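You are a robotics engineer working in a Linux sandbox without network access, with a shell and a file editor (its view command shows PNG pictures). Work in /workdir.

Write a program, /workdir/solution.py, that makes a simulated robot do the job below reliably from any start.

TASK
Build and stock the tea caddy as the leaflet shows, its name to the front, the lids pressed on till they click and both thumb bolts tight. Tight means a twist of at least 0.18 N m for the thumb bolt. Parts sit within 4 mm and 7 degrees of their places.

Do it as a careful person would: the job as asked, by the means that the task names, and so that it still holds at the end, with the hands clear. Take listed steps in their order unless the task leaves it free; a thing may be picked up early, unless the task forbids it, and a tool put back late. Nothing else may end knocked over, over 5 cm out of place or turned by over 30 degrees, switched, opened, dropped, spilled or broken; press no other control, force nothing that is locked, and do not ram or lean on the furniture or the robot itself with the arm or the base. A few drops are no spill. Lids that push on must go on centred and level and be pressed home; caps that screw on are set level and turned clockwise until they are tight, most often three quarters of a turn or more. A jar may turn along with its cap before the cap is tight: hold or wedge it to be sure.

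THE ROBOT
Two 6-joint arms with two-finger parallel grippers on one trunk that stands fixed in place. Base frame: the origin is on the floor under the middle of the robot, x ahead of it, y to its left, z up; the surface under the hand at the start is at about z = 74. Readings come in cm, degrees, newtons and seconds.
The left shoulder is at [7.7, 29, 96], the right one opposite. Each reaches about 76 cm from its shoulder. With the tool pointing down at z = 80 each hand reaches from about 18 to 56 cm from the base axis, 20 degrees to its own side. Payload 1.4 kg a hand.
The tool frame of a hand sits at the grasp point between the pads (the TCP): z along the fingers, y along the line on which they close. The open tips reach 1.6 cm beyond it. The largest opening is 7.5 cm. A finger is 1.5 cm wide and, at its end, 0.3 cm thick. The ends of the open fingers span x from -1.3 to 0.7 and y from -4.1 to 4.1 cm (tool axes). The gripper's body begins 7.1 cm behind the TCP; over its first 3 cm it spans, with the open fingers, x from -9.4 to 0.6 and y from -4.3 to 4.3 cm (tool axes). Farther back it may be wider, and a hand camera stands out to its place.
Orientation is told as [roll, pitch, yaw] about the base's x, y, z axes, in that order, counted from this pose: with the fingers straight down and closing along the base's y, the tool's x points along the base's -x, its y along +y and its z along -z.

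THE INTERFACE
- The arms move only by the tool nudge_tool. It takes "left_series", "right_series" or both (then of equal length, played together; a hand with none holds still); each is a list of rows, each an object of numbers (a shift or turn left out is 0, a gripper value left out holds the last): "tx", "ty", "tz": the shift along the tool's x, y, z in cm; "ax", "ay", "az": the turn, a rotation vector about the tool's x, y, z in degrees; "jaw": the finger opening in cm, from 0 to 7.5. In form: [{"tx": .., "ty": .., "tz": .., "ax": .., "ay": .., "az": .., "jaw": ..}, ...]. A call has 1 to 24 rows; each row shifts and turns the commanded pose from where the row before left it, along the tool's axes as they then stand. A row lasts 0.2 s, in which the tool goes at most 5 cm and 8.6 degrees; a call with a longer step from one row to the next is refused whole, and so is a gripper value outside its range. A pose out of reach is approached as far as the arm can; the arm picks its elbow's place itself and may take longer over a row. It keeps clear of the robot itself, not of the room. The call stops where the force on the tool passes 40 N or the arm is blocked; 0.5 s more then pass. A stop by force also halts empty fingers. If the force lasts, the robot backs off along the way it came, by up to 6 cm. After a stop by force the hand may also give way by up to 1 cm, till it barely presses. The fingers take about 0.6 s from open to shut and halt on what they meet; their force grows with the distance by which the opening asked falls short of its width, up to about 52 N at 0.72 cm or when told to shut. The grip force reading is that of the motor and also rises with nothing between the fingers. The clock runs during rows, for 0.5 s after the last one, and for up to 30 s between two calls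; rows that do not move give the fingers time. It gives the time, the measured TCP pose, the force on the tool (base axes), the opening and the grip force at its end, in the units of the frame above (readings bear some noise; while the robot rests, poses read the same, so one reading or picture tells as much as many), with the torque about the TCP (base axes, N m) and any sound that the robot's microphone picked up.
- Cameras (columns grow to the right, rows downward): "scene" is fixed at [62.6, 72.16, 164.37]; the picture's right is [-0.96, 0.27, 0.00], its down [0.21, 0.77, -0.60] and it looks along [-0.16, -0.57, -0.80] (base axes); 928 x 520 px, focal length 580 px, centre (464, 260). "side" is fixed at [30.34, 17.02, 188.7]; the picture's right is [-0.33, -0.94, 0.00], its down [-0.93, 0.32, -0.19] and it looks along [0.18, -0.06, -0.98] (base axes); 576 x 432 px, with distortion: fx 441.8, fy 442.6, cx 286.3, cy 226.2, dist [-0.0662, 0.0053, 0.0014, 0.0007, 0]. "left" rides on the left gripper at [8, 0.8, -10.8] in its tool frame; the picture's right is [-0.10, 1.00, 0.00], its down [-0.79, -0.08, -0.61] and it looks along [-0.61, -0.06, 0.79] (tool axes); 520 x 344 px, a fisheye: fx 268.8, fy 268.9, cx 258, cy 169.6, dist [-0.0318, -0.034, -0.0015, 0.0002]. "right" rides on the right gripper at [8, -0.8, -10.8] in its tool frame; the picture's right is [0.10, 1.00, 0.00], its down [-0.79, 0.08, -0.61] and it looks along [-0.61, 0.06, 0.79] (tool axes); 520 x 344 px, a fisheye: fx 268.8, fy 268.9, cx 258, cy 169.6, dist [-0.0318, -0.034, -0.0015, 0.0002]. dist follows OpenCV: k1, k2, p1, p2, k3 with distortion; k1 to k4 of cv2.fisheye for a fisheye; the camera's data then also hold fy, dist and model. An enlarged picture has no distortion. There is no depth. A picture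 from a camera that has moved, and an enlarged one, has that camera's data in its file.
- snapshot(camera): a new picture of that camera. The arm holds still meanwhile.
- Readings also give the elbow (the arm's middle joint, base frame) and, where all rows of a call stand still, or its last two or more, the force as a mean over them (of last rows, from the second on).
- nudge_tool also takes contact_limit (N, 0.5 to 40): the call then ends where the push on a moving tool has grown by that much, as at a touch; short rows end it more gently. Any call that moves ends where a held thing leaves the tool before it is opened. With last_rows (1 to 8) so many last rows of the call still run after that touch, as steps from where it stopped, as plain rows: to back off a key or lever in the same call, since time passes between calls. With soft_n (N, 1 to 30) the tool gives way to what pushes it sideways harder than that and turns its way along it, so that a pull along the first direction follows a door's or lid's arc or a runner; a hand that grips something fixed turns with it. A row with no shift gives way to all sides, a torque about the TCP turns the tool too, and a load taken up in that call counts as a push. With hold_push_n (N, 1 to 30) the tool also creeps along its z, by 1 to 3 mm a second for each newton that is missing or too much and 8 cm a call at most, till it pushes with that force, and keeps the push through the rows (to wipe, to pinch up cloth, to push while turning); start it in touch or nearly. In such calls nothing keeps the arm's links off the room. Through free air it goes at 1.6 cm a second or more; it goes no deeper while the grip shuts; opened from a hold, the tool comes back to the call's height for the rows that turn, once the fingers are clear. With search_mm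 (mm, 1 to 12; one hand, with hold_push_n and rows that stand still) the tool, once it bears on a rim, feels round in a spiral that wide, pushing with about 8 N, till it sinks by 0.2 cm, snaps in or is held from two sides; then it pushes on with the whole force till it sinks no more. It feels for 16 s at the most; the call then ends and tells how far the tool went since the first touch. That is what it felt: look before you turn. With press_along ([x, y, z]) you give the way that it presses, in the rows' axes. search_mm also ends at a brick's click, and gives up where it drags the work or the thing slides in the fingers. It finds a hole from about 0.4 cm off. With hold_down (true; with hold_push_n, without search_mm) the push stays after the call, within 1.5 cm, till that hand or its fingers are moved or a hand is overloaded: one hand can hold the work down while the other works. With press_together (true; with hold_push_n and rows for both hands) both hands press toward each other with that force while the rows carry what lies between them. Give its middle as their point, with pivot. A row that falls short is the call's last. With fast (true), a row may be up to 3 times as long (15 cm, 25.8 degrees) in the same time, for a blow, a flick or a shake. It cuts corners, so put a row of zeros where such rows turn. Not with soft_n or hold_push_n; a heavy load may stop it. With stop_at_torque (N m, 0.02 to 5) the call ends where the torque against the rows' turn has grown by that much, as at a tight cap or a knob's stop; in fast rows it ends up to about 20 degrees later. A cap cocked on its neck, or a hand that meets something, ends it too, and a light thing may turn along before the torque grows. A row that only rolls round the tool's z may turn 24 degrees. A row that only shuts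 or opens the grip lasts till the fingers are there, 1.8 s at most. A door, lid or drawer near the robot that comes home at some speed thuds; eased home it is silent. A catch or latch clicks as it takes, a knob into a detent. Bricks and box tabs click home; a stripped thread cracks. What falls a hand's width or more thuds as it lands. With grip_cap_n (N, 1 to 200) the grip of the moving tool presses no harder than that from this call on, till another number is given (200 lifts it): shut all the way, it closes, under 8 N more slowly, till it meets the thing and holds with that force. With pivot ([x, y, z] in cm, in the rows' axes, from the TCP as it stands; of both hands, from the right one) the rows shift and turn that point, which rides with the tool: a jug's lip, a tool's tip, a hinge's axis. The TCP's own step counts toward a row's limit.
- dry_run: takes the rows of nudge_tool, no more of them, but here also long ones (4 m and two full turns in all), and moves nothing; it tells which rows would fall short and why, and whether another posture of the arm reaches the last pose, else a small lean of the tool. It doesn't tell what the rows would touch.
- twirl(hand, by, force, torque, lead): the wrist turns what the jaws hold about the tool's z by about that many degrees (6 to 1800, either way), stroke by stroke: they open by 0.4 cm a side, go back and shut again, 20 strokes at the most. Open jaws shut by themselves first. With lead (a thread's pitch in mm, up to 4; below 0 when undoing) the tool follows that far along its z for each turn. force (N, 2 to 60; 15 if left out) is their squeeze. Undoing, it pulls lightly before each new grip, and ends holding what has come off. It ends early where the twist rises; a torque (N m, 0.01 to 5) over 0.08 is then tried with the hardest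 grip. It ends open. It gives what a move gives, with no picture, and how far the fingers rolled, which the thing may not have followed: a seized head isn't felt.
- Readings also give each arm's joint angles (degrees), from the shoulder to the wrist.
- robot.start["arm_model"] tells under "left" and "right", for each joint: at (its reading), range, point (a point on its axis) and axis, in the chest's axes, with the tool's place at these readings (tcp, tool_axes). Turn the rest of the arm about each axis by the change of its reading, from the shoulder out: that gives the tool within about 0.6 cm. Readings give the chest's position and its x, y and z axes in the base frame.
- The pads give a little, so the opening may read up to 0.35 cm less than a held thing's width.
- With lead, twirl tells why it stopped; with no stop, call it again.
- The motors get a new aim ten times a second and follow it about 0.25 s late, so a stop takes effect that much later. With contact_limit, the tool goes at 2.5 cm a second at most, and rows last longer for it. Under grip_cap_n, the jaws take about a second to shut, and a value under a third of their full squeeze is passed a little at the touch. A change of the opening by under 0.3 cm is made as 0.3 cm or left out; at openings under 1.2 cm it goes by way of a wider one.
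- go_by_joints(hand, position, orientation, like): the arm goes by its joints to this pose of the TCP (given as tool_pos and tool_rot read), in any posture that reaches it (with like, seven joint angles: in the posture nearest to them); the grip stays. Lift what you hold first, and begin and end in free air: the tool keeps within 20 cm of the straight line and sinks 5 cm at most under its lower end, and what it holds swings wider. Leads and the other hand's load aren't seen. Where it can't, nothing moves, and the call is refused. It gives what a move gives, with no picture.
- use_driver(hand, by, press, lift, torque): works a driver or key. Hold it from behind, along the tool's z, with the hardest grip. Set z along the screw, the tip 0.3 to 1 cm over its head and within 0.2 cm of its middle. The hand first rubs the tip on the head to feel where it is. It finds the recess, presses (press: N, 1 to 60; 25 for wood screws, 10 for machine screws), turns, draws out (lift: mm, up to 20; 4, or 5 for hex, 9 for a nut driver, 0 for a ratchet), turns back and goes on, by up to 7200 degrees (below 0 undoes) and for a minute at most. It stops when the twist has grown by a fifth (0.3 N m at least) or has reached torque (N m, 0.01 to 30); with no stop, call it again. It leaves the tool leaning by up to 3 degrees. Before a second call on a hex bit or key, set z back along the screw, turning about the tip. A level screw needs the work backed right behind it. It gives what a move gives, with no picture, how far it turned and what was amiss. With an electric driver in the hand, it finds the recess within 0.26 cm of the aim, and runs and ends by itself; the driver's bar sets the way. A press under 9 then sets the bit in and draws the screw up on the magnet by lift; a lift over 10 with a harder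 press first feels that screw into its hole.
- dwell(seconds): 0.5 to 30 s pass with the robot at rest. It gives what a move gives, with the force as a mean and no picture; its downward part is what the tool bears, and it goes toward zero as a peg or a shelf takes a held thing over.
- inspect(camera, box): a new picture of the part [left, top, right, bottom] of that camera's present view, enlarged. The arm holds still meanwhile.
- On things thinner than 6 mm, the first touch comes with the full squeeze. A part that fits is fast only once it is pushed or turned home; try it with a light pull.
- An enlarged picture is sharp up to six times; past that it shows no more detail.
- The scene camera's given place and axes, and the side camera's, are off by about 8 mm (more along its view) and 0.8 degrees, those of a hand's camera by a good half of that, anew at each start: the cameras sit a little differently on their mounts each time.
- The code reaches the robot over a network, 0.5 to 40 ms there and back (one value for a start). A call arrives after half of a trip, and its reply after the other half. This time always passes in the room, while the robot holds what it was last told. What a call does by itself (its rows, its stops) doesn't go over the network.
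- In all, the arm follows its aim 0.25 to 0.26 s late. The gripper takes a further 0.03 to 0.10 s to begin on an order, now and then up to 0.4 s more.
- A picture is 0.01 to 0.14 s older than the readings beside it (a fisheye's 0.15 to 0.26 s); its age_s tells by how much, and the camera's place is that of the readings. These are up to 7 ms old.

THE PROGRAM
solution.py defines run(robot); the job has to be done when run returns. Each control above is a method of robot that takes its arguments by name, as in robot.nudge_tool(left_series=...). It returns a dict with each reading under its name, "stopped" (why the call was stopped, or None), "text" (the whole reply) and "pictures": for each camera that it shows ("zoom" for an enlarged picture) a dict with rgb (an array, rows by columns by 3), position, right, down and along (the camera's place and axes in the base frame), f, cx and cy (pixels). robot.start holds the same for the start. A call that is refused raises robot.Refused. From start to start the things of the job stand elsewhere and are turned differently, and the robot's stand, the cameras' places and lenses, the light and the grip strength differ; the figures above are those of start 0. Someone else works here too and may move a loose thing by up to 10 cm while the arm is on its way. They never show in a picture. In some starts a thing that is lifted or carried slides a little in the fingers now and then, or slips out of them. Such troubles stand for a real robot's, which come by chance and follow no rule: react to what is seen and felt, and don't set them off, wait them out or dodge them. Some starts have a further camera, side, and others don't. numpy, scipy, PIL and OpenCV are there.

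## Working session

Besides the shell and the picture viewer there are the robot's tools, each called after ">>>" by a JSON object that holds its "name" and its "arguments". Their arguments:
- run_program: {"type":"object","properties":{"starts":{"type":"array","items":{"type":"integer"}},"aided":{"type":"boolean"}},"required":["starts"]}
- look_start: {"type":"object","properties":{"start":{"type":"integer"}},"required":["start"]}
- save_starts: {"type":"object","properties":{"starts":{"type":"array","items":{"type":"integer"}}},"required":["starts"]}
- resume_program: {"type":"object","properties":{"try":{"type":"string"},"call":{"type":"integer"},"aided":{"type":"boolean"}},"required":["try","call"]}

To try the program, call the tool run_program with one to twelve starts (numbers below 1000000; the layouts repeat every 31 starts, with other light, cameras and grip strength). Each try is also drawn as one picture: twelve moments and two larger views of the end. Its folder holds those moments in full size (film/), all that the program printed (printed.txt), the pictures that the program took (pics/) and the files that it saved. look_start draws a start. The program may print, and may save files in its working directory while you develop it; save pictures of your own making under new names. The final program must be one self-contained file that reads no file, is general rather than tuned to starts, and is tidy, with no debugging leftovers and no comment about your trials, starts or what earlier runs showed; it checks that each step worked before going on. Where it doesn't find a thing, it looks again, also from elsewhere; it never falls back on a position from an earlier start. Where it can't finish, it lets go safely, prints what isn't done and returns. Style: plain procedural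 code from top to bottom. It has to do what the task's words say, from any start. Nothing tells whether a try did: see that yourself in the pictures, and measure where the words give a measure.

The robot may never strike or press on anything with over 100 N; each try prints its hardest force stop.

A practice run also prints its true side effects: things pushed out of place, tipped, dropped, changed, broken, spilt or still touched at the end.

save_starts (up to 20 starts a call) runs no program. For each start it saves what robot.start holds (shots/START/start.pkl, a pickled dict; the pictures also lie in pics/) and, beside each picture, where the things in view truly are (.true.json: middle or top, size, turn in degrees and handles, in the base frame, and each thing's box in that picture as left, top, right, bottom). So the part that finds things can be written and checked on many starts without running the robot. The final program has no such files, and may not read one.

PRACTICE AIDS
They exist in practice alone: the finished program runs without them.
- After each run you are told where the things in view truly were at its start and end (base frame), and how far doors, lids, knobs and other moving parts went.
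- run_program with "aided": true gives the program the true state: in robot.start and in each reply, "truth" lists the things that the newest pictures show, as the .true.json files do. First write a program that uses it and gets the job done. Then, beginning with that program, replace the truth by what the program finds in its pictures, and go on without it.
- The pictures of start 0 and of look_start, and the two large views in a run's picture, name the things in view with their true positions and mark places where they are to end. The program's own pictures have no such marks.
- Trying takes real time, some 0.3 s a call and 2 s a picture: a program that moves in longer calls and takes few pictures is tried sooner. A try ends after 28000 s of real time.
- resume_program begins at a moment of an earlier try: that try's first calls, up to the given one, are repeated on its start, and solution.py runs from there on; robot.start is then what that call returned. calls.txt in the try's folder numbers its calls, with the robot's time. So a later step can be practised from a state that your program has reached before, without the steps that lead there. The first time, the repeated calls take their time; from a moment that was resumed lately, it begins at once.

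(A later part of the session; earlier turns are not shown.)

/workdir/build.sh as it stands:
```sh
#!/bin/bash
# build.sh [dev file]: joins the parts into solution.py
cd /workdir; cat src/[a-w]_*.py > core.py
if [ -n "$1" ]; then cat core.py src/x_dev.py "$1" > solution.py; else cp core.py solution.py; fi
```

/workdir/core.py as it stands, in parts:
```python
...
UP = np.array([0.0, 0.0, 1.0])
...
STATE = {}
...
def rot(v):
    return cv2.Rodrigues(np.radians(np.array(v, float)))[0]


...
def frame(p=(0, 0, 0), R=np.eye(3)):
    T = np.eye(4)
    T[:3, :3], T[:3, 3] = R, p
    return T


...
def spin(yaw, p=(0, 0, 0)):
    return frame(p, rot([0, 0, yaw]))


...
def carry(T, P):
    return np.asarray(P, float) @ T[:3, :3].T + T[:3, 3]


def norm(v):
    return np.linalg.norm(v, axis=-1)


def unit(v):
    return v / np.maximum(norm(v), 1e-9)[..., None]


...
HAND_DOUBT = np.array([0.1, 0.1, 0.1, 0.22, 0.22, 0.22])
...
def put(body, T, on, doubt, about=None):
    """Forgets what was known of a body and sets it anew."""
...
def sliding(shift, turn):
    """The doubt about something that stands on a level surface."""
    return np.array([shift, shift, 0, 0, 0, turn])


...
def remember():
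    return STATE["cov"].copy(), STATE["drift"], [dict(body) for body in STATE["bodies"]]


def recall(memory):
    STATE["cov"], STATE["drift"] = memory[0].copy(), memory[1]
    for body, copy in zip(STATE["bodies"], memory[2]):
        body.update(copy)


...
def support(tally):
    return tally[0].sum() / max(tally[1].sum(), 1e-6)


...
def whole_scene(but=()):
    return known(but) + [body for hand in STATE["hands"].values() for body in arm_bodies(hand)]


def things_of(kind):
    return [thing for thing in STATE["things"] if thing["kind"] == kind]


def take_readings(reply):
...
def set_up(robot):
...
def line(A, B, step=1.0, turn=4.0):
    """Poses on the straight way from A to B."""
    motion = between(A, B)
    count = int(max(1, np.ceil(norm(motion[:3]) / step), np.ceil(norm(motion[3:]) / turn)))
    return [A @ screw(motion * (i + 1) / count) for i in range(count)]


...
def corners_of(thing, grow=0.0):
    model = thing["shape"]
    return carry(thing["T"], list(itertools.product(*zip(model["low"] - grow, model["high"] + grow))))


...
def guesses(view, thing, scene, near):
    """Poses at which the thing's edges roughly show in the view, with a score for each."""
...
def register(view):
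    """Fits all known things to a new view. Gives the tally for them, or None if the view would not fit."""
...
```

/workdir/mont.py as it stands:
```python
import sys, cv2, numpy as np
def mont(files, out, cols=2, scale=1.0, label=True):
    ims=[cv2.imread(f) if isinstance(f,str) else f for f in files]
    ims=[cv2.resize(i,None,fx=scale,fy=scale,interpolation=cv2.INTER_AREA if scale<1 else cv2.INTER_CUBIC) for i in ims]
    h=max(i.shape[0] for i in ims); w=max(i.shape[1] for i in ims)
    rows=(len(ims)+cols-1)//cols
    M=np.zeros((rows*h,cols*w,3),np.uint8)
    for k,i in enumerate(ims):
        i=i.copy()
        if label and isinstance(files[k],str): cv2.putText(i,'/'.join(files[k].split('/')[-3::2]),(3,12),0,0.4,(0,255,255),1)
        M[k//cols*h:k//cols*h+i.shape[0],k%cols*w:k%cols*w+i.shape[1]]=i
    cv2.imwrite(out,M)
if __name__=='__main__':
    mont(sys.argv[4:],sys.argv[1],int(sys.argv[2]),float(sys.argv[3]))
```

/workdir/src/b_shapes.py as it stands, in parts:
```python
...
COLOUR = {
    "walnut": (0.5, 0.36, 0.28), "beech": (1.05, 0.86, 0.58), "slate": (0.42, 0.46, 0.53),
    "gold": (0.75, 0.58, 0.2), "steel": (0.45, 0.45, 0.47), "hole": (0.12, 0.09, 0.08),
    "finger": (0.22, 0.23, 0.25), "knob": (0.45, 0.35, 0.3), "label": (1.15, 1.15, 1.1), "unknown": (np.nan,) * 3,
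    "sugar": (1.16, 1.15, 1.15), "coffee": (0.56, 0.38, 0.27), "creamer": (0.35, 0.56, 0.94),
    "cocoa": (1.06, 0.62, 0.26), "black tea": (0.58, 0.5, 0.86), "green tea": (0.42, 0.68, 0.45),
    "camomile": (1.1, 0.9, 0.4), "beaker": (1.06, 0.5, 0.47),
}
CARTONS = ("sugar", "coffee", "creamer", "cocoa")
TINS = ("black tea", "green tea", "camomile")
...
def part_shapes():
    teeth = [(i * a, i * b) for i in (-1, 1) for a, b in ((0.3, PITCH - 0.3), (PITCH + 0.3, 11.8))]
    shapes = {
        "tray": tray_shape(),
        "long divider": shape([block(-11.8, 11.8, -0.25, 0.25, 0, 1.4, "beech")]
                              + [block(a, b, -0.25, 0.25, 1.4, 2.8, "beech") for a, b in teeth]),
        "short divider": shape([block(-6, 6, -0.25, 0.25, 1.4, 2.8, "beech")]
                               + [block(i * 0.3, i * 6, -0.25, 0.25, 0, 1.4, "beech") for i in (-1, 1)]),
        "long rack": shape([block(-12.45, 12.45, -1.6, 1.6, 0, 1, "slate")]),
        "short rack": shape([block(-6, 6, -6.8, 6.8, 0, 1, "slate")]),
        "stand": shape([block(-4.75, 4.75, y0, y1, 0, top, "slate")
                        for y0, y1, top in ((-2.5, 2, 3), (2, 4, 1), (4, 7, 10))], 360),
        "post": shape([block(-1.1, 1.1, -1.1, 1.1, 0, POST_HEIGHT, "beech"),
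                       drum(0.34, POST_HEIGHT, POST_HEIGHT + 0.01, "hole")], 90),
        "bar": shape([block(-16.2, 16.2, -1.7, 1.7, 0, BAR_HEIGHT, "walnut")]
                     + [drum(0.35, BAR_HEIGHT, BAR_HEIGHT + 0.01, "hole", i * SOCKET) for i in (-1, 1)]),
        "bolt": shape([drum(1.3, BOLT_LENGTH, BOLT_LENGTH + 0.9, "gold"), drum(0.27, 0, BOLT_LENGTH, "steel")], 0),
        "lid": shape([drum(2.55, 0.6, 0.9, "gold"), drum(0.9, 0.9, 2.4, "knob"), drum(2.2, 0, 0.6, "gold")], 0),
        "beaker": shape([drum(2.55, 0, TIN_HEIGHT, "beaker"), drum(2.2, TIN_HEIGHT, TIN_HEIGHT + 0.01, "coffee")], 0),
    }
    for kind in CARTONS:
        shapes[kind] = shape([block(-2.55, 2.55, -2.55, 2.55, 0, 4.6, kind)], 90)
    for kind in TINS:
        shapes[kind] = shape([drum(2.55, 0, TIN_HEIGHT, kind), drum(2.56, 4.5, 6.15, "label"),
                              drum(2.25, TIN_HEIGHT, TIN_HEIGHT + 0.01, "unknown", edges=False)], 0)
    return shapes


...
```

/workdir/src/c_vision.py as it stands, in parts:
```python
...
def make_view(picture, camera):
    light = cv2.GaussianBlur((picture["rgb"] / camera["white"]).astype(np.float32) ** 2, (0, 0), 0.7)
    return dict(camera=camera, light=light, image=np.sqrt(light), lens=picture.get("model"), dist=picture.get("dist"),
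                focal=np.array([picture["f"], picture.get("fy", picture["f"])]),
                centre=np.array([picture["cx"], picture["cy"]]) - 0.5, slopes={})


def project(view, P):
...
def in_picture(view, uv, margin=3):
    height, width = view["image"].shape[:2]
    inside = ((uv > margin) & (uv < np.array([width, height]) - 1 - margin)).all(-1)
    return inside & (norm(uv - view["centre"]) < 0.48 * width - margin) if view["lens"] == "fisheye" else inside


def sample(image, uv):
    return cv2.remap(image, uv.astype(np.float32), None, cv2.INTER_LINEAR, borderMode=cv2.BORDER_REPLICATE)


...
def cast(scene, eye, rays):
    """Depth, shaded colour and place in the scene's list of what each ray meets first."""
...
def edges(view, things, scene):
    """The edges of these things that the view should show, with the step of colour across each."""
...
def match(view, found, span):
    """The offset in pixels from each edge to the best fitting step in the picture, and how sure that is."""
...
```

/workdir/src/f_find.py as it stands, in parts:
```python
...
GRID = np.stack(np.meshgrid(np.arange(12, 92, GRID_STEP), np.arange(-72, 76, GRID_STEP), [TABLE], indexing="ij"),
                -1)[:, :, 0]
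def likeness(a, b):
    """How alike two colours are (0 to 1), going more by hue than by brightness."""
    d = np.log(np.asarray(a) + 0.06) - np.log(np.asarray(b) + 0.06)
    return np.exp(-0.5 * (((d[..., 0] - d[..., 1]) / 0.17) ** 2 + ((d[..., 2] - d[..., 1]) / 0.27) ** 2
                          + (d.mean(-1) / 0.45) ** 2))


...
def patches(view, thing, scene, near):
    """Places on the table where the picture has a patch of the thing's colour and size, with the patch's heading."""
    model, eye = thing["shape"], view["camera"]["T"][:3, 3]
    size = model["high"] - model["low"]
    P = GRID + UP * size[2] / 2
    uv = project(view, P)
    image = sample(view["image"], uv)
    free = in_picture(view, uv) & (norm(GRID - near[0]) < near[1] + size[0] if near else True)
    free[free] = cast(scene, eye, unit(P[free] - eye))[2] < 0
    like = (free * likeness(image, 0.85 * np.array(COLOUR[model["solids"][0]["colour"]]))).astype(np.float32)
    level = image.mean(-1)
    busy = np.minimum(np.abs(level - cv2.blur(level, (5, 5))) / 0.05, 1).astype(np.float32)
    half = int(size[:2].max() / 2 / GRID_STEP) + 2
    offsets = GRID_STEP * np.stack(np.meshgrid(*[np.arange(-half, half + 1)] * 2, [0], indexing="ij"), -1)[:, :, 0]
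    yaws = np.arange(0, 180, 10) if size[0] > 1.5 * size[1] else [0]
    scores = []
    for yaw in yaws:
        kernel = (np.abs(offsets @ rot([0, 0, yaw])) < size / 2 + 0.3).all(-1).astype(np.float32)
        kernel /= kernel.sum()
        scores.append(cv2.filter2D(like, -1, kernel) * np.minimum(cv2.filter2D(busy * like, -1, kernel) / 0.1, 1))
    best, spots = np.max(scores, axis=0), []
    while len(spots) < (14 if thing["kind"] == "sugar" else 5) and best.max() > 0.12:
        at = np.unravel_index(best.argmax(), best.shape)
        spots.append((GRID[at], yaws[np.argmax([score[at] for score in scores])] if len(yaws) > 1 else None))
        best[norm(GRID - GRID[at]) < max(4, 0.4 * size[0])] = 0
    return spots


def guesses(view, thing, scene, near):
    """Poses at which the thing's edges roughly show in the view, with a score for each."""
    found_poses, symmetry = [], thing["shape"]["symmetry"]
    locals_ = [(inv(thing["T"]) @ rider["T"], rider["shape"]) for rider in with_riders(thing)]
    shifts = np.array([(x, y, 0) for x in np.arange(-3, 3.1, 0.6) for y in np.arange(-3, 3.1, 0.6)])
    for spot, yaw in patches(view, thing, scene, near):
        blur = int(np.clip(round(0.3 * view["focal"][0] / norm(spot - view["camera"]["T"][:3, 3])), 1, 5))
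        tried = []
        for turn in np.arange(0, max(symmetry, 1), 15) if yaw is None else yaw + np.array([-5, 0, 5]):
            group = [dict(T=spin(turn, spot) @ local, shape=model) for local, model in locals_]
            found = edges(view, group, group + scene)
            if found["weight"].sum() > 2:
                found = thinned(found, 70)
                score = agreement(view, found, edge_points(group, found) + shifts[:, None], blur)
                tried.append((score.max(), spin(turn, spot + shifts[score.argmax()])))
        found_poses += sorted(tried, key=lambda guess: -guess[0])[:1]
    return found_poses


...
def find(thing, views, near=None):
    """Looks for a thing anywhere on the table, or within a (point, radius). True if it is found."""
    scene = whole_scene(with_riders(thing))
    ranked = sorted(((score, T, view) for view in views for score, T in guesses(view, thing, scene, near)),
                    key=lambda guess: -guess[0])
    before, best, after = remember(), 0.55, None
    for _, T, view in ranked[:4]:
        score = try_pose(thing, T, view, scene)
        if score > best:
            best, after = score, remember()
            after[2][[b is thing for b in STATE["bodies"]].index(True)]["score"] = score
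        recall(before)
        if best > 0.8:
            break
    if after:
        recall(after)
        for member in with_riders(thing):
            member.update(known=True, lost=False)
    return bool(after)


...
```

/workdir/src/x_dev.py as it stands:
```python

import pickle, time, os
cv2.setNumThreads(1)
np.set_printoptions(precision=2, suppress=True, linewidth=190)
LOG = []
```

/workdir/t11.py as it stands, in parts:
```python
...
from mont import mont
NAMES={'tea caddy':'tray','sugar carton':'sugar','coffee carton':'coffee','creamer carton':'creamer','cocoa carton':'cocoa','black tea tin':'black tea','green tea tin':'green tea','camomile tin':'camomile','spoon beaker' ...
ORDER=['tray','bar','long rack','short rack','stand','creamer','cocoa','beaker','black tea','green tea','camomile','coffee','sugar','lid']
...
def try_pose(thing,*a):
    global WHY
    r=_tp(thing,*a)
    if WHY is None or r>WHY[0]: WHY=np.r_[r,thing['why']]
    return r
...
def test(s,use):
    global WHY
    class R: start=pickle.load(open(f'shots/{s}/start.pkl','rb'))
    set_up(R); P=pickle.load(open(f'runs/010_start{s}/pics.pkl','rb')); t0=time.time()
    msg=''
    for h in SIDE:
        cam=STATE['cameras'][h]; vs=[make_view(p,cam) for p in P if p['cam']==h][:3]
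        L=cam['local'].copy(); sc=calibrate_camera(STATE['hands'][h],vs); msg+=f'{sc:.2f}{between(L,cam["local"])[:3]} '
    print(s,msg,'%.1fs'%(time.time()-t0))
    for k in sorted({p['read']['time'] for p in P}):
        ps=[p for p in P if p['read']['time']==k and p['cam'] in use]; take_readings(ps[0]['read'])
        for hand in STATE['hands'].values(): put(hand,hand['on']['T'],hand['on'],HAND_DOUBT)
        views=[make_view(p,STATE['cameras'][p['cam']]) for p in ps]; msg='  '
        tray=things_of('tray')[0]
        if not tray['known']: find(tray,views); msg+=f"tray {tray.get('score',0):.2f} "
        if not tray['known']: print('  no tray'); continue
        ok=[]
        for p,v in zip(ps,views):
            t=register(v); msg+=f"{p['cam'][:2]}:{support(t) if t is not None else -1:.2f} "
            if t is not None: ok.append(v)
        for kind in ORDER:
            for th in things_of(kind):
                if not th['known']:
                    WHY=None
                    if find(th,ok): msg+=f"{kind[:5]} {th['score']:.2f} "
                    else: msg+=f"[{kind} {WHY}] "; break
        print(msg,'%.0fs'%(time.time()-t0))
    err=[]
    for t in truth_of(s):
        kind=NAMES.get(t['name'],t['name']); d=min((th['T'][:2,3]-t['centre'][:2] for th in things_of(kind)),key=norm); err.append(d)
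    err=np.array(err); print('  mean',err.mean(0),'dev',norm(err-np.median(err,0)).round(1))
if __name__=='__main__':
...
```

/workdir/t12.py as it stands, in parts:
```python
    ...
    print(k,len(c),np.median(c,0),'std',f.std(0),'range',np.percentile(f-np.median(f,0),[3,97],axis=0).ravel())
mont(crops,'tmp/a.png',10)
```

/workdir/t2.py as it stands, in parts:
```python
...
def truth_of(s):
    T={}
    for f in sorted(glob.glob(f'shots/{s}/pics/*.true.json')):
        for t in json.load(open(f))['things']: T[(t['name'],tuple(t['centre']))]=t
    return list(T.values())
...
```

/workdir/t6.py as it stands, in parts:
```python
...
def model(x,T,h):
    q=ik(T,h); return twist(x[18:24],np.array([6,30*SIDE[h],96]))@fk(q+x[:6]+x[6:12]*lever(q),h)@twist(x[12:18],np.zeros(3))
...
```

```bash
cd /workdir; cat >> src/x_dev.py <<'E'
def drawing(view, things, scene, scale=2, box=None, span=3):
    im=cv2.resize((255*np.clip(view['image'][...,::-1]/1.3,0,1)**.75).astype(np.uint8),None,fx=scale,fy=scale,interpolation=cv2.INTER_CUBIC)
    e=edges(view,things,scene)
    if len(e['uv']):
        off,sure=match(view,e,span)
        for u,n,o,s,w in zip(e['uv'],e['normal'],off,sure,e['weight']):
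            t=n[::-1]*(1,-1); col=(0,255,0) if s>.3 and abs(o)<1.1 else (0,0,255)
            a,b=[tuple((((u+k*t*(.5+w)+.5)*scale-.5)*16).astype(int)) for k in (-1,1)]
            cv2.line(im,a,b,col,1,cv2.LINE_AA,4)
    if box is not None:
        u=project(view,box[0]); im=cv2.getRectSubPix(im,(box[1],box[1]),tuple(float(x) for x in (u+.5)*scale))
    return im
E
cat > t13.py <<'E'
from t11 import *
crops=[]
for s in (0,1,6,13):
    class R: start=pickle.load(open(f'shots/{s}/start.pkl','rb'))
    set_up(R); P=pickle.load(open(f'runs/010_start{s}/pics.pkl','rb'))
    for t in truth_of(s):
        kind=NAMES.get(t['name'],t['name'])
        if kind in CARTONS+TINS+('beaker','tray','bar'):
            th=things_of(kind)[0]; put(th,spin(t['yaw'],[*t['centre'][:2],74]),None,sliding(.1,.5)); th['known']=kind!='sugar'
    su=things_of('sugar')[0]; T0=su['T'].copy()
    for p in P[:4]+P[8:]:
        take_readings(p['read'])
        for hand in STATE['hands'].values(): put(hand,hand['on']['T'],hand['on'],HAND_DOUBT)
        v=make_view(p,STATE['cameras'][p['cam']]); tl=register(v)
        if tl is None or not in_picture(v,project(v,T0[:3,3])): continue
        sc=whole_scene(); m=remember(); g=guesses(v,su,sc,None); d=[norm(T[:3,3]-T0[:3,3]) for _,T in g]
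        r=try_pose(su,T0,v,sc); crops.append(drawing(v,[su],[su]+sc,3,(T0[:3,3]+[0,0,2],180)))
        print(s,p['cam'],'%.2f'%r,su['why'],'near guess',[(i,round(g[i][0],2)) for i in range(len(g)) if d[i]<4],'best other %.2f'%max([0]+[g[i][0] for i in range(len(g)) if d[i]>4])); recall(m)
mont(crops,'tmp/a.png',9)
E
OMP_NUM_THREADS=1 python3 t13.py
```

```text
0 left 0.85 [0.85 0.97 0.93 1.  ] near guess [] best other 0.40
0 right 0.15 [0.42 0.41 0.78 0.34] near guess [] best other 0.52
0 scene 0.95 [0.95 0.96 0.98 1.  ] near guess [] best other 0.44
0 side 0.98 [0.98 0.97 0.99 1.  ] near guess [] best other 0.34
0 left 0.00 [0. 0. 0. 0.] near guess [] best other 0.52
0 right 0.00 [0.03 0.05 0.45 0.16] near guess [] best other 0.44
0 right 0.70 [0.95 0.66 0.82 0.51] near guess [] best other 0.44
1 right 0.92 [0.92 0.89 0.77 0.89] near guess [] best other 0.51
1 scene 0.22 [1.   0.97 0.91 0.16] near guess [] best other 0.29
1 side 0.96 [0.96 0.97 0.91 1.  ] near guess [] best other 0.26
1 left 0.93 [0.93 0.94 0.82 1.  ] near guess [] best other 0.65
1 right 0.84 [0.84 0.89 0.81 1.  ] near guess [] best other 0.47
6 left 0.65 [0.9  0.96 0.98 0.5 ] near guess [] best other 0.49
6 right 0.70 [0.82 0.97 0.97 0.59] near guess [] best other 0.38
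6 scene 0.92 [0.92 0.92 0.91 1.  ] near guess [] best other 0.39
6 side 0.97 [0.97 0.97 0.98 1.  ] near guess [] best other 0.34
6 left 0.00 [0.   0.   0.02 0.  ] near guess [] best other 0.51
6 right 0.00 [0.  0.  0.9 0. ] near guess [] best other 0.40
6 right 0.89 [0.89 0.96 0.97 0.97] near guess [] best other 0.46
13 scene 0.85 [0.85 0.84 0.93 1.  ] near guess [] best other 0.39
13 side 0.98 [0.98 0.97 0.97 1.  ] near guess [] best other 0.34
13 left 0.83 [0.83 0.93 0.9  1.  ] near guess [] best other 0.57
13 right 0.91 [0.91 0.94 0.94 1.  ] near guess [] best other 0.47
```

View /workdir/tmp/a.png

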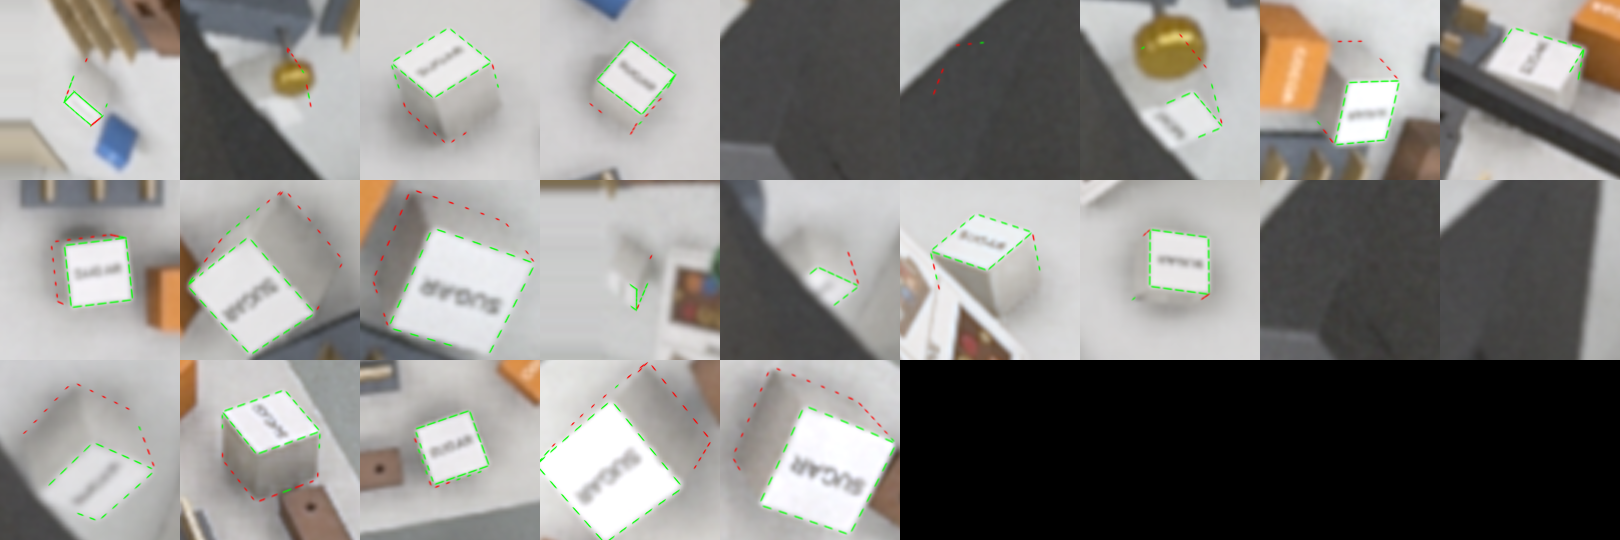

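```bash
cd /workdir && python3 - <<'E'
s=open('src/f_find.py').read()
a=s.index("    P = GRID + UP * size[2] / 2"); b=s.index("    half = int(")
s=s[:a]+'''    white = thing["kind"] == "sugar"
    P = GRID + UP * size[2] * (1 if white else 0.5)
    uv = project(view, P)
    image = sample(view["image"], uv)
    free = in_picture(view, uv) & (norm(GRID - near[0]) < near[1] + size[0] if near else True)
    free[free] = cast(scene, eye, unit(P[free] - eye))[2] < 0
    like = (free * likeness(image, 0.85 * np.array(COLOUR[model["solids"][0]["colour"]]))).astype(np.float32)
    if white:
        # On the white table this carton stands out only by its bright top.
        level = cv2.morphologyEx(image.mean(-1), cv2.MORPH_CLOSE, np.ones((3, 3)))
        ring = cv2.dilate(level, cv2.circle(np.zeros((15, 15), np.uint8), (7, 7), 7, 1))
        like *= np.clip((level - cv2.blur(ring, (3, 3))) / 0.15 + 0.2, 0, 1)
'''+s[b:]
s=s.replace("""cv2.filter2D(like, -1, kernel) * np.minimum(cv2.filter2D(busy * like, -1, kernel) / 0.1, 1))""","cv2.filter2D(like, -1, kernel))")
s=s.replace("""(14 if thing["kind"] == "sugar" else 5) and best.max() > 0.12""","""(8 if white else 5) and best.max() > 0.1""")
s=s.replace("remember(), 0.55, None","remember(), 0.72, None").replace("if best > 0.8:","if best > 0.85:")
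open('src/f_find.py','w').write(s)
s=open('t11.py').read()
s=s.replace("    err=[]","    err=[]; print('  lids',[t['T'][:2,3].round() for t in things_of('lid')])")
s=s.replace("        print(msg,","        if '[' in msg or len(msg)>45: print(msg,")
open('t11.py','w').write(s)
E
./build.sh; export OMP_NUM_THREADS=1; python3 t11.py left,right,scene 0 1 2 3 4 5 > tmp/o1 2>&1 & python3 t11.py left,right,scene 6 8 10 13 14 18 >tmp/o2 2>&1; wait; cat tmp/o1 tmp/o2
```

```text
0 0.80[-0.    0.01 -0.32] 0.78[0.48 0.15 0.03]  0.7s
  tray 0.83 le:0.83 ri:0.92 sc:0.74 bar 0.99 long  0.91 short 0.91 stand 0.87 cream 0.95 cocoa 1.00 beake 0.95 black 0.96 green 0.99 camom 0.97 coffe 0.97 sugar 0.94 [lid [0.62 0.77 0.44 0.88 1.  ]]  10s
  le:0.89 ri:0.93 sc:0.88 [lid [0.47 0.9  0.29 0.93 1.  ]]  12s
  le:0.90 ri:0.94 lid 0.81 [lid [0.48 0.69 0.39 0.86 1.  ]]  13s
  le:0.92 ri:0.93 [lid [0.59 0.74 0.44 0.9  1.  ]]  14s
  lids [array([34., 37.]), array([0., 0.]), array([0., 0.])]
  mean [0.41 0.2 ] dev [0.1 0.2 0.1 0.1 0.1 0.1 0.1 0.2 0.1 0.2 0.2 0.5 0.4 0.2 0.1 0.1]
1 0.82[-0.05  0.12  0.71] 0.71[-0.24  0.25  0.31]  0.6s
  tray 0.77 le:0.77 ri:0.93 sc:0.81 bar 0.99 long  0.89 short 0.86 stand 0.85 cream 0.93 cocoa 0.93 beake 0.90 black 0.95 green 0.97 camom 0.98 coffe 0.98 sugar 0.91 lid 0.89 [lid [0.44 0.71 0.34 0.93 1.  ]]  12s
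  le:0.88 ri:0.88 sc:0.92 [lid [0.42 0.89 0.26 0.93 1.  ]]  13s
  le:0.91 ri:0.88 lid 0.77 [lid [0.48 0.87 0.3  0.91 1.  ]]  15s
  le:0.92 ri:0.91 [lid [0.72 0.81 0.48 0.93 0.9 ]]  15s
  lids [array([24., 50.]), array([34., 37.]), array([0., 0.])]
  mean [-0.66  0.02] dev [0.2 0.3 0.2 0.2 0.2 0.1 0.2 0.3 0.1 0.7 0.7 0.5 0.8 0.4 0.4 0.3]
2 0.77[-0.12 -0.14  0.61] 0.77[ 0.33  0.05 -0.71]  0.6s
  tray 0.86 le:0.79 ri:0.85 sc:0.85 bar 0.92 long  0.86 short 0.85 stand 0.95 cream 0.82 cocoa 1.00 beake 0.95 black 0.95 green 0.99 camom 0.92 coffe 1.00 sugar 0.99 lid 0.82 [lid [0.64 0.79 0.45 0.9  1.  ]]  11s
  le:0.85 ri:0.93 sc:0.91 lid 0.97 [lid [0.61 0.84 0.4  0.88 1.  ]]  13s
  lids [array([40., 22.]), array([29., 23.]), array([35., 35.])]
  mean [-0.12 -0.65] dev [0.2 0.3 0.  0.  0.1 0.  0.1 0.1 0.2 0.4 0.3 0.5 0.3 0.1 0.1 0.2]
3 0.78[0.25 0.92 0.92] 0.73[0.2  0.   0.67]  0.7s
  tray 0.89 le:0.90 ri:0.89 sc:0.80 bar 0.96 [long rack [0.33 0.5  0.36 0.71 0.84]] short 0.83 stand 0.93 cream 0.97 cocoa 1.00 [beaker [0.43 0.87 0.27 0.86 1.  ]] black 0.96 green 1.00 camom 0.95 coffe 0.97 sugar 0.90 lid 0.91 lid 0.85 lid 0.93  11s
  le:0.87 ri:0.90 sc:0.89 long  0.83 beake 0.88  14s
  lids [array([39., 32.]), array([37., 21.]), array([26., 29.])]
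  mean [-0.02 -0.31] dev [0.2 0.3 0.1 0.1 0.1 0.2 0.1 0.3 0.3 0.4 0.6 0.5 0.5 0.2 0.2 0.2]
4 0.81[ 0.28 -0.11 -0.85] 0.81[ 0.14  0.21 -0.72]  0.6s
  tray 0.87 le:0.78 ri:0.90 sc:0.87 bar 0.86 [long rack [0.59 0.59 0.67 0.97 0.89]] short 0.95 stand 0.86 cream 0.99 [cocoa [0.44 0.87 0.58 0.95 0.35]] [beaker [0.68 0.95 0.39 0.91 1.  ]] black 0.97 green 0.98 camom 0.99 coffe 0.96 sugar 0.95 [lid [0.68 0.85 0.44 0.97 1.  ]]  10s
  le:0.85 ri:0.91 sc:0.88 long  0.93 cocoa 0.96 beake 0.75 [lid [0.61 0.81 0.41 0.94 1.  ]]  13s
  le:0.85 ri:0.90 [lid [0.56 0.83 0.37 0.94 1.  ]]  14s
  le:0.85 ri:0.93 [lid [0.45 0.73 0.44 0.97 0.54]]  15s
  lids [array([0., 0.]), array([0., 0.]), array([0., 0.])]
  mean [-0.65  0.25] dev [0.1 0.1 0.1 0.1 0.1 0.  0.1 0.2 0.1 0.4 0.4 0.5 0.2 0.2 0.2 0.1]
5 0.82[ 0.31 -0.18  0.67] 0.74[-0.64 -0.2  -0.02]  0.6s
  tray 0.87 le:0.77 ri:0.86 sc:0.87 [bar [0.32 0.36 0.49 0.74 1.  ]] [long rack [0.29 0.44 0.49 0.41 0.98]] short 0.87 stand 0.92 cream 0.96 cocoa 0.99 beake 0.95 black 0.97 green 0.99 camom 0.99 coffe 0.99 sugar 0.96 lid 0.77 [lid [0.6  0.81 0.41 0.92 1.  ]]  11s
  le:0.83 ri:0.89 sc:0.93 bar 0.89 [long rack [0.36 0.48 0.5  0.45 0.89]] [lid [0.63 0.86 0.41 0.86 1.  ]]  14s
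  le:0.79 ri:0.86 long  0.94 lid 0.92 [lid [0.42 0.83 0.28 0.97 0.92]]  16s
  le:0.84 ri:0.94 [lid [0.18 0.3  0.33 0.7  1.  ]]  16s
  lids [array([25., 32.]), array([33., 30.]), array([0., 0.])]
  mean [-0.76  0.52] dev [0.1 0.2 0.1 0.1 0.1 0.2 0.2 0.2 0.1 0.2 0.4 0.4 0.5 0.2 0.2 0.2]
6 0.83[0.04 0.37 0.83] 0.71[-0.1   0.36 -0.39]  0.7s
  tray 0.85 le:0.83 ri:0.85 sc:0.68 bar 0.83 [long rack [0.37 0.37 0.54 0.6  1.  ]] short 0.84 stand 0.87 cream 1.00 cocoa 1.00 [beaker [0.62 0.98 0.35 0.93 1.  ]] black 0.98 green 0.99 camom 0.96 coffe 0.94 sugar 0.93 [lid [0.68 0.82 0.46 0.88 1.  ]]  11s
  le:0.87 ri:0.88 sc:0.84 long  0.93 beake 0.95 lid 0.92 [lid [0.63 0.87 0.4  0.87 1.  ]]  14s
  le:0.83 ri:0.88 [lid [0.54 0.73 0.41 0.94 1.  ]]  15s
  le:0.93 ri:0.90 [lid [0.23 0.4  0.32 0.71 1.  ]]  16s
  lids [array([21., 18.]), array([0., 0.]), array([0., 0.])]
  mean [-0.31  1.93] dev [0.1 0.2 0.  0.1 0.1 0.2 0.2 0.1 0.3 0.4 0.1 0.2 0.5 0.1 0.1 0.2]
8 0.81[-0.24 -0.05  0.14] 0.74[ 0.14  0.15 -0.37]  0.7s
  tray 0.89 le:0.80 ri:0.90 sc:0.89 bar 0.98 [long rack [0.36 0.37 0.53 0.7  1.  ]] short 0.93 [stand [0.13 0.15 0.48 0.65 0.99]] cream 0.98 cocoa 1.00 beake 0.88 black 1.00 green 0.96 camom 0.99 coffe 0.98 sugar 0.98 lid 0.74 [lid [0.65 0.91 0.39 0.91 1.  ]]  11s
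  le:0.80 ri:0.92 sc:0.90 [long rack [0.18 0.41 0.45 0.29 1.  ]] [stand [0.08 0.12 0.49 0.4  1.  ]] [lid [0.64 0.91 0.39 0.9  1.  ]]  17s
  le:0.95 ri:0.94 long  0.89 stand 0.93 [lid [0.47 0.82 0.32 0.92 1.  ]]  22s
  le:0.92 ri:0.92 [lid [0.5  0.72 0.38 0.91 1.  ]]  23s
  lids [array([35., 27.]), array([0., 0.]), array([0., 0.])]
  mean [1.03 0.9 ] dev [0.1 0.2 0.  0.  0.1 0.1 0.2 0.1 0.1 0.4 0.5 0.5 0.2 0.1 0.1 0.2]
10 0.79[-0.02 -0.08  0.5 ] 0.75[-0.1   0.12 -0.33]  0.7s
  tray 0.80 le:0.80 ri:0.93 sc:0.70 bar 0.96 long  0.90 short 0.83 stand 0.73 cream 0.99 cocoa 0.88 beake 0.98 black 1.00 green 0.98 camom 0.99 coffe 0.98 sugar 0.96 [lid [0.62 0.75 0.46 0.9  0.96]]  11s
  le:0.84 ri:0.85 sc:0.87 [lid [0.62 0.75 0.46 0.92 0.97]]  13s
  le:0.93 ri:0.91 [lid [0.51 0.72 0.39 0.91 1.  ]]  14s
  le:0.92 ri:0.88 lid 0.87 [lid [0.61 0.77 0.43 0.85 1.  ]]  15s
  lids [array([39., 42.]), array([0., 0.]), array([0., 0.])]
  mean [0.63 0.09] dev [0.1 0.2 0.2 0.2 0.2 0.3 0.2 0.3 0.3 0.5 0.7 0.3 0.7 0.3 0.4 0.1]
13 0.79[-0.22 -0.03  0.7 ] 0.83[-0.5   0.02  0.21]  0.6s
  tray 0.80 le:0.80 ri:0.92 sc:0.76 bar 0.99 long  0.92 short 0.88 stand 0.86 cream 1.00 cocoa 1.00 beake 0.95 black 0.97 green 0.97 camom 0.95 coffe 0.95 sugar 0.85 lid 0.89 lid 0.76 [lid [0.65 0.9  0.4  0.92 1.  ]]  12s
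  le:0.87 ri:0.92 sc:0.88 [lid [0.69 0.94 0.4  0.92 1.  ]]  13s
  le:0.86 ri:0.94 [lid [0.42 0.8  0.29 0.88 1.  ]]  14s
  le:0.88 ri:0.91 [lid [0.56 0.78 0.4  0.84 0.81]]  15s
  lids [array([50., 45.]), array([43., 42.]), array([0., 0.])]
  mean [ 0.1  -0.71] dev [0.2 0.1 0.1 0.1 0.2 0.1 0.3 0.2 0.1 0.4 0.4 0.3 0.5 0.2 0.2 0.2]
14 0.78[-0.12  0.12 -0.18] 0.78[ 0.43 -0.45  0.19]  0.6s
  tray 0.91 le:0.84 ri:0.87 sc:0.91 bar 0.97 long  0.89 short 0.91 [stand [0.46 0.46 0.62 0.61 0.99]] cream 1.00 cocoa 1.00 beake 0.96 black 0.95 green 0.95 camom 0.95 coffe 0.98 sugar 0.86 [lid [0.57 0.87 0.36 0.96 1.  ]]  10s
  le:0.88 ri:0.86 sc:0.94 [stand [0.27 0.33 0.54 0.47 1.  ]] [lid [0.49 0.79 0.35 0.95 1.  ]]  16s
  le:0.93 ri:0.94 [stand [0.15 0.28 0.38 0.84 0.52]] [lid [0.53 0.8  0.36 0.92 1.  ]]  19s
  le:0.92 ri:0.79 [stand [0.49 0.49 0.63 0.74 1.  ]] [lid [0.67 0.87 0.51 0.88 0.59]]  23s
  lids [array([0., 0.]), array([0., 0.]), array([0., 0.])]
  mean [-6.07  3.11] dev [ 0.1  0.1  0.2  0.2  0.2  0.2  0.1  0.3  0.2  0.5  0.6  0.4  0.6 50.8 53.3  0. ]
18 0.82[ 0.3  -0.48  0.4 ] 0.75[ 0.53 -0.18 -0.07]  0.6s
  tray 0.86 le:0.86 ri:0.85 sc:0.76 bar 0.77 long  0.92 short 0.88 [stand [0.09 0.13 0.45 0.66 0.62]] cream 0.99 cocoa 1.00 beake 0.81 black 1.00 green 0.95 camom 0.97 coffe 0.94 sugar 0.94 lid 0.87 lid 0.81 [lid [0.53 0.74 0.4  0.93 1.  ]]  11s
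  le:0.89 ri:0.89 sc:0.91 [stand [0.22 0.24 0.56 0.5  1.  ]] [lid [0.53 0.72 0.41 0.93 1.  ]]  17s
  le:0.91 ri:0.93 [stand [0.2  0.29 0.38 0.71 0.96]] [lid [0.45 0.71 0.35 0.93 1.  ]]  21s
  lids [array([28., 36.]), array([37., 45.]), array([41., 33.])]
  mean [ 0.91 -0.14] dev [0.  0.1 0.1 0.1 0.1 0.1 0.2 0.1 0.2 0.2 0.4 0.5 0.3 0.1 0.1 0.2]
```

```bash
cd /workdir; cat > t14.py <<'E'
from t11 import *
crops=[];C=[]
for s,lids in ((2,[(40,22),(29,23),(35,35)]),(3,[(39,32),(37,21),(26,29)]),(18,[(28,36),(37,45),(41,33)])):
    class R: start=pickle.load(open(f'shots/{s}/start.pkl','rb'))
    set_up(R); P=pickle.load(open(f'runs/010_start{s}/pics.pkl','rb'))
    for t in truth_of(s):
        kind=NAMES.get(t['name'],t['name'])
        if kind in CARTONS+TINS+('beaker','tray','bar'):
            th=things_of(kind)[0]; put(th,spin(t['yaw'],[*t['centre'][:2],74]),None,sliding(.1,.5)); th['known']=True
    for th,p in zip(things_of('lid'),lids): put(th,frame([*p,74]),None,sliding(.8,0)); th['known']=True
    for j,p in enumerate(P):
        take_readings(p['read'])
        for hand in STATE['hands'].values(): put(hand,hand['on']['T'],hand['on'],HAND_DOUBT)
        v=make_view(p,STATE['cameras'][p['cam']]); tl=register(v)
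        if tl is None: continue
        sc=whole_scene(); eye=v['camera']['T'][:3,3]
        for th in things_of('lid'):
            a=np.linspace(0,6.3,40); Q=carry(th['T'],np.c_[1.9*np.cos(a),1.9*np.sin(a),a*0+.9]); uv=project(v,Q)
            if in_picture(v,uv).all() and (cast(sc,eye,unit(Q-eye))[0]>norm(Q-eye)-.1).mean()>.7: C.append(np.median(sample(v['image'],uv[None])[0],0))
        if j in(8,10):
            for th in things_of('lid')[::2]+things_of('beaker')+things_of('camomile'):
                if in_picture(v,project(v,th['T'][:3,3]),20): crops.append(drawing(v,[th],sc,3,(corners_of(th).mean(0),260)))
c=np.array(C); d=np.log(c+.06); f=np.c_[d[:,0]-d[:,1],d[:,2]-d[:,1],d.mean(1)]
print(len(c),np.median(c,0),'std',f.std(0),'range',np.percentile(f-np.median(f,0),[3,97],axis=0).ravel())
mont(crops[:18],'tmp/a.png',6)
E
OMP_NUM_THREADS=1 python3 t14.py
```

```text
67 [0.55 0.44 0.18] std [0.04 0.23 0.35] range [-0.1  -0.25 -0.37  0.04  0.51  0.71]
```

View /workdir/tmp/a.png

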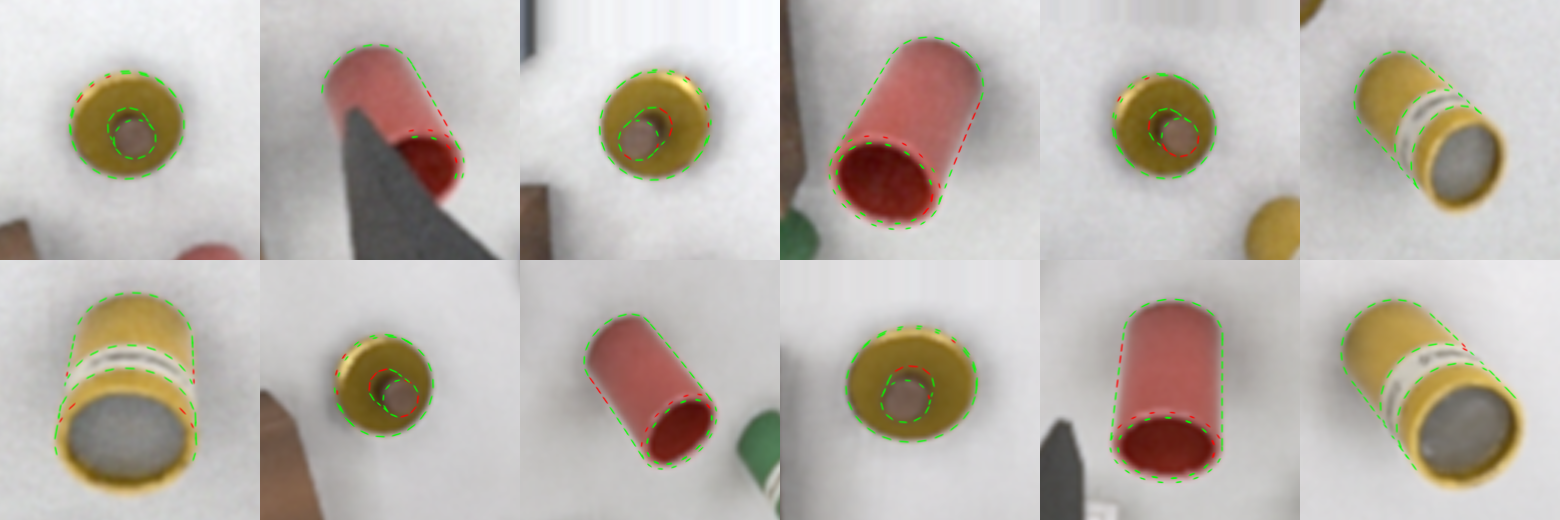

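```bash
cd /workdir && python3 - <<'E'
s=open('src/b_shapes.py').read()
s=s.replace('"gold": (0.75, 0.58, 0.2)','"gold": (0.64, 0.51, 0.2)').replace('"knob": (0.45, 0.35, 0.3)','"knob": (0.52, 0.41, 0.35)')
s=s.replace('"beaker": (1.06, 0.5, 0.47),','"beaker": (1.06, 0.5, 0.47), "inside": (0.42, 0.12, 0.1), "tea": (0.6, 0.6, 0.58),')
s=s.replace('TIN_HEIGHT + 0.01, "coffee")','TIN_HEIGHT + 0.01, "inside")').replace('TIN_HEIGHT + 0.01, "unknown", edges','TIN_HEIGHT + 0.01, "tea", edges')
open('src/b_shapes.py','w').write(s)
s=open('src/f_find.py').read()
s=s.replace("""            group = [dict(T=spin(turn, spot) @ local, shape=model) for local, model in locals_]
""","""            T = spin(turn, spot) @ frame(-middle)
            group = [dict(T=T @ local, shape=model) for local, model in members]
""").replace("tried.append((score.max(), spin(turn, spot + shifts[score.argmax()])))","tried.append((score.max(), frame(shifts[score.argmax()]) @ T))")
s=s.replace("    locals_ = [","""    middle = (thing["shape"]["low"] + thing["shape"]["high"]) * [0.5, 0.5, 0]
    members = [""")
s=s.replace("(1 if white else 0.5)","(1 if white else 0.4)")
s=s.replace("""        kernel = (np.abs(offsets @ rot([0, 0, yaw])) < size / 2 + 0.3).all(-1).astype(np.float32)
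""","""        kernel = (np.abs(offsets @ rot([0, 0, yaw])) < size / 2 + 0.3).all(-1).astype(np.float32)
""")
open('src/f_find.py','w').write(s)
s=open('t11.py').read()
s=s.replace("""if find(th,ok): msg+=f"{kind[:5]} {th['score']:.2f} \"""","""if find(th,ok): msg+=f"{kind[:5]} {th['score']:.2f} " if th['score']<.8 else ''""")
s=s.replace("""msg+=f"{p['cam'][:2]}:{support(t) if t is not None else -1:.2f} \"""","""msg+='' if t is not None and support(t)>.65 else f"{p['cam'][:2]}:{support(t) if t is not None else -1:.2f} \"""")
s=s.replace("if '[' in msg or len(msg)>45: print(msg,","if msg.strip(): print(msg,").replace("    print(s,msg,'%.1fs'%(time.time()-t0))","    print(s)").replace("print('  lids',[t['T'][:2,3].round() for t in things_of('lid')])","")
s=s.replace("print('  mean',err.mean(0),'dev',norm(err-np.median(err,0)).round(1))","print('  dev',norm(err-np.median(err,0)).max().round(1),[t['kind'] for t in STATE['things'] if not t['known']])")
open('t11.py','w').write(s)
E
./build.sh; export OMP_NUM_THREADS=1; python3 t11.py left,right,scene 0 1 2 3 4 5 > tmp/o1 2>&1 & python3 t11.py left,right,scene 6 8 10 13 14 18 >tmp/o2 2>&1; wait; cat tmp/o1 tmp/o2
```

```text
0
  tray 0.83 lid 0.77 [lid [0.69 0.85 0.44 0.88 1.  ]]  11s
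  lid 0.72 [lid [0.48 0.92 0.29 0.9  1.  ]]  13s
  [lid [0.56 0.83 0.37 0.96 1.  ]]  15s
  [lid [0.66 0.8  0.46 0.85 1.  ]]  16s
  dev 0.5 ['lid']
1
  tray 0.77 [lid [0.56 0.83 0.37 0.93 1.  ]]  13s
  [lid [0.58 0.89 0.36 0.93 1.  ]]  14s
  [lid [0.62 0.87 0.39 0.91 1.  ]]  16s
  dev 0.9 []
2
  tray 0.86 lid 0.75 [lid [0.67 0.78 0.48 0.87 1.  ]]  11s
  lid 0.73 [lid [0.63 0.92 0.38 0.95 1.  ]]  13s
  dev 0.5 []
3
  tray 0.89 [long rack [0.33 0.5  0.36 0.71 0.84]] [stand [0.66 0.76 0.53 0.91 0.64]] [beaker [0.48 0.87 0.3  0.86 1.  ]] lid 0.72  12s
  [stand [0.57 0.57 0.56 0.89 1.  ]]  19s
  dev 0.4 []
4
  tray 0.87 [long rack [0.57 0.57 0.65 0.96 0.96]] [cocoa [0.44 0.87 0.58 0.95 0.35]] beake 0.77 [lid [0.7  0.86 0.44 0.96 1.  ]]  12s
  [lid [0.61 0.84 0.4  0.94 1.  ]]  15s
  [lid [0.69 0.86 0.44 0.92 1.  ]]  16s
  [lid [0.64 0.93 0.5  0.97 0.53]]  17s
  dev 0.5 ['lid', 'lid']
5
  tray 0.87 [bar [0.32 0.35 0.49 0.74 1.  ]] [long rack [0.41 0.41 0.61 0.67 1.  ]] lid 0.74 [lid [0.69 0.88 0.43 0.86 1.  ]]  12s
  [long rack [0.38 0.49 0.51 0.46 0.87]] [lid [0.72 0.89 0.45 0.83 1.  ]]  16s
  dev 0.5 []
6
  tray 0.85 [long rack [0.36 0.37 0.54 0.6  1.  ]] [beaker [0.69 0.96 0.39 0.93 1.  ]] [lid [0.7  0.9  0.43 0.97 1.  ]]  12s
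  [long rack [0.31 0.36 0.47 0.55 1.  ]] [lid [0.59 0.9  0.36 0.94 0.98]]  15s
  [lid [0.69 0.89 0.42 0.94 1.  ]]  17s
  [lid [0.33 0.47 0.38 0.72 1.  ]]  18s
  dev 0.6 ['lid', 'lid']
8
  tray 0.90 [long rack [0.35 0.37 0.53 0.69 1.  ]] [stand [0.11 0.13 0.46 0.65 1.  ]] lid 0.77 [lid [0.7  0.92 0.42 0.91 1.  ]]  11s
  [long rack [0.24 0.39 0.54 0.35 1.  ]] [stand [0.15 0.15 0.55 0.55 1.  ]] [lid [0.7  0.91 0.42 0.9  1.  ]]  18s
  [lid [0.57 0.84 0.37 0.92 1.  ]]  22s
  [lid [0.62 0.86 0.39 0.91 1.  ]]  23s
  dev 0.5 ['lid', 'lid']
10
  tray 0.80 stand 0.73 lid 0.75 lid 0.74 [lid [0.71 0.8  0.49 0.88 1.  ]]  12s
  lid 0.73  14s
  dev 0.8 []
13
  tray 0.80 [lid [0.69 0.93 0.41 0.89 1.  ]]  12s
  lid 0.73  14s
  dev 0.6 []
14
  tray 0.91 [stand [0.47 0.47 0.62 0.61 0.99]] [lid [0.61 0.87 0.39 0.96 1.  ]]  11s
  [stand [0.27 0.32 0.56 0.47 1.  ]] [lid [0.56 0.89 0.35 0.82 1.  ]]  17s
  [stand [0.21 0.34 0.4  0.85 0.57]] [lid [0.62 0.86 0.4  0.85 1.  ]]  21s
  [stand [0.48 0.48 0.63 0.74 1.  ]] lid 0.72 [lid [0.55 0.84 0.36 0.94 1.  ]]  26s
  dev 53.3 ['stand', 'post', 'post', 'bolt', 'bolt', 'lid', 'lid']
18
  tray 0.86 bar 0.77 [stand [0.27 0.48 0.81 0.51 0.43]] [lid [0.62 0.83 0.41 0.93 1.  ]]  12s
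  [stand [0.31 0.34 0.56 0.49 1.  ]] [lid [0.63 0.81 0.42 0.93 1.  ]]  19s
  [stand [0.19 0.28 0.38 0.7  0.96]] [lid [0.58 0.86 0.37 0.93 1.  ]]  23s
  dev 0.5 []
```

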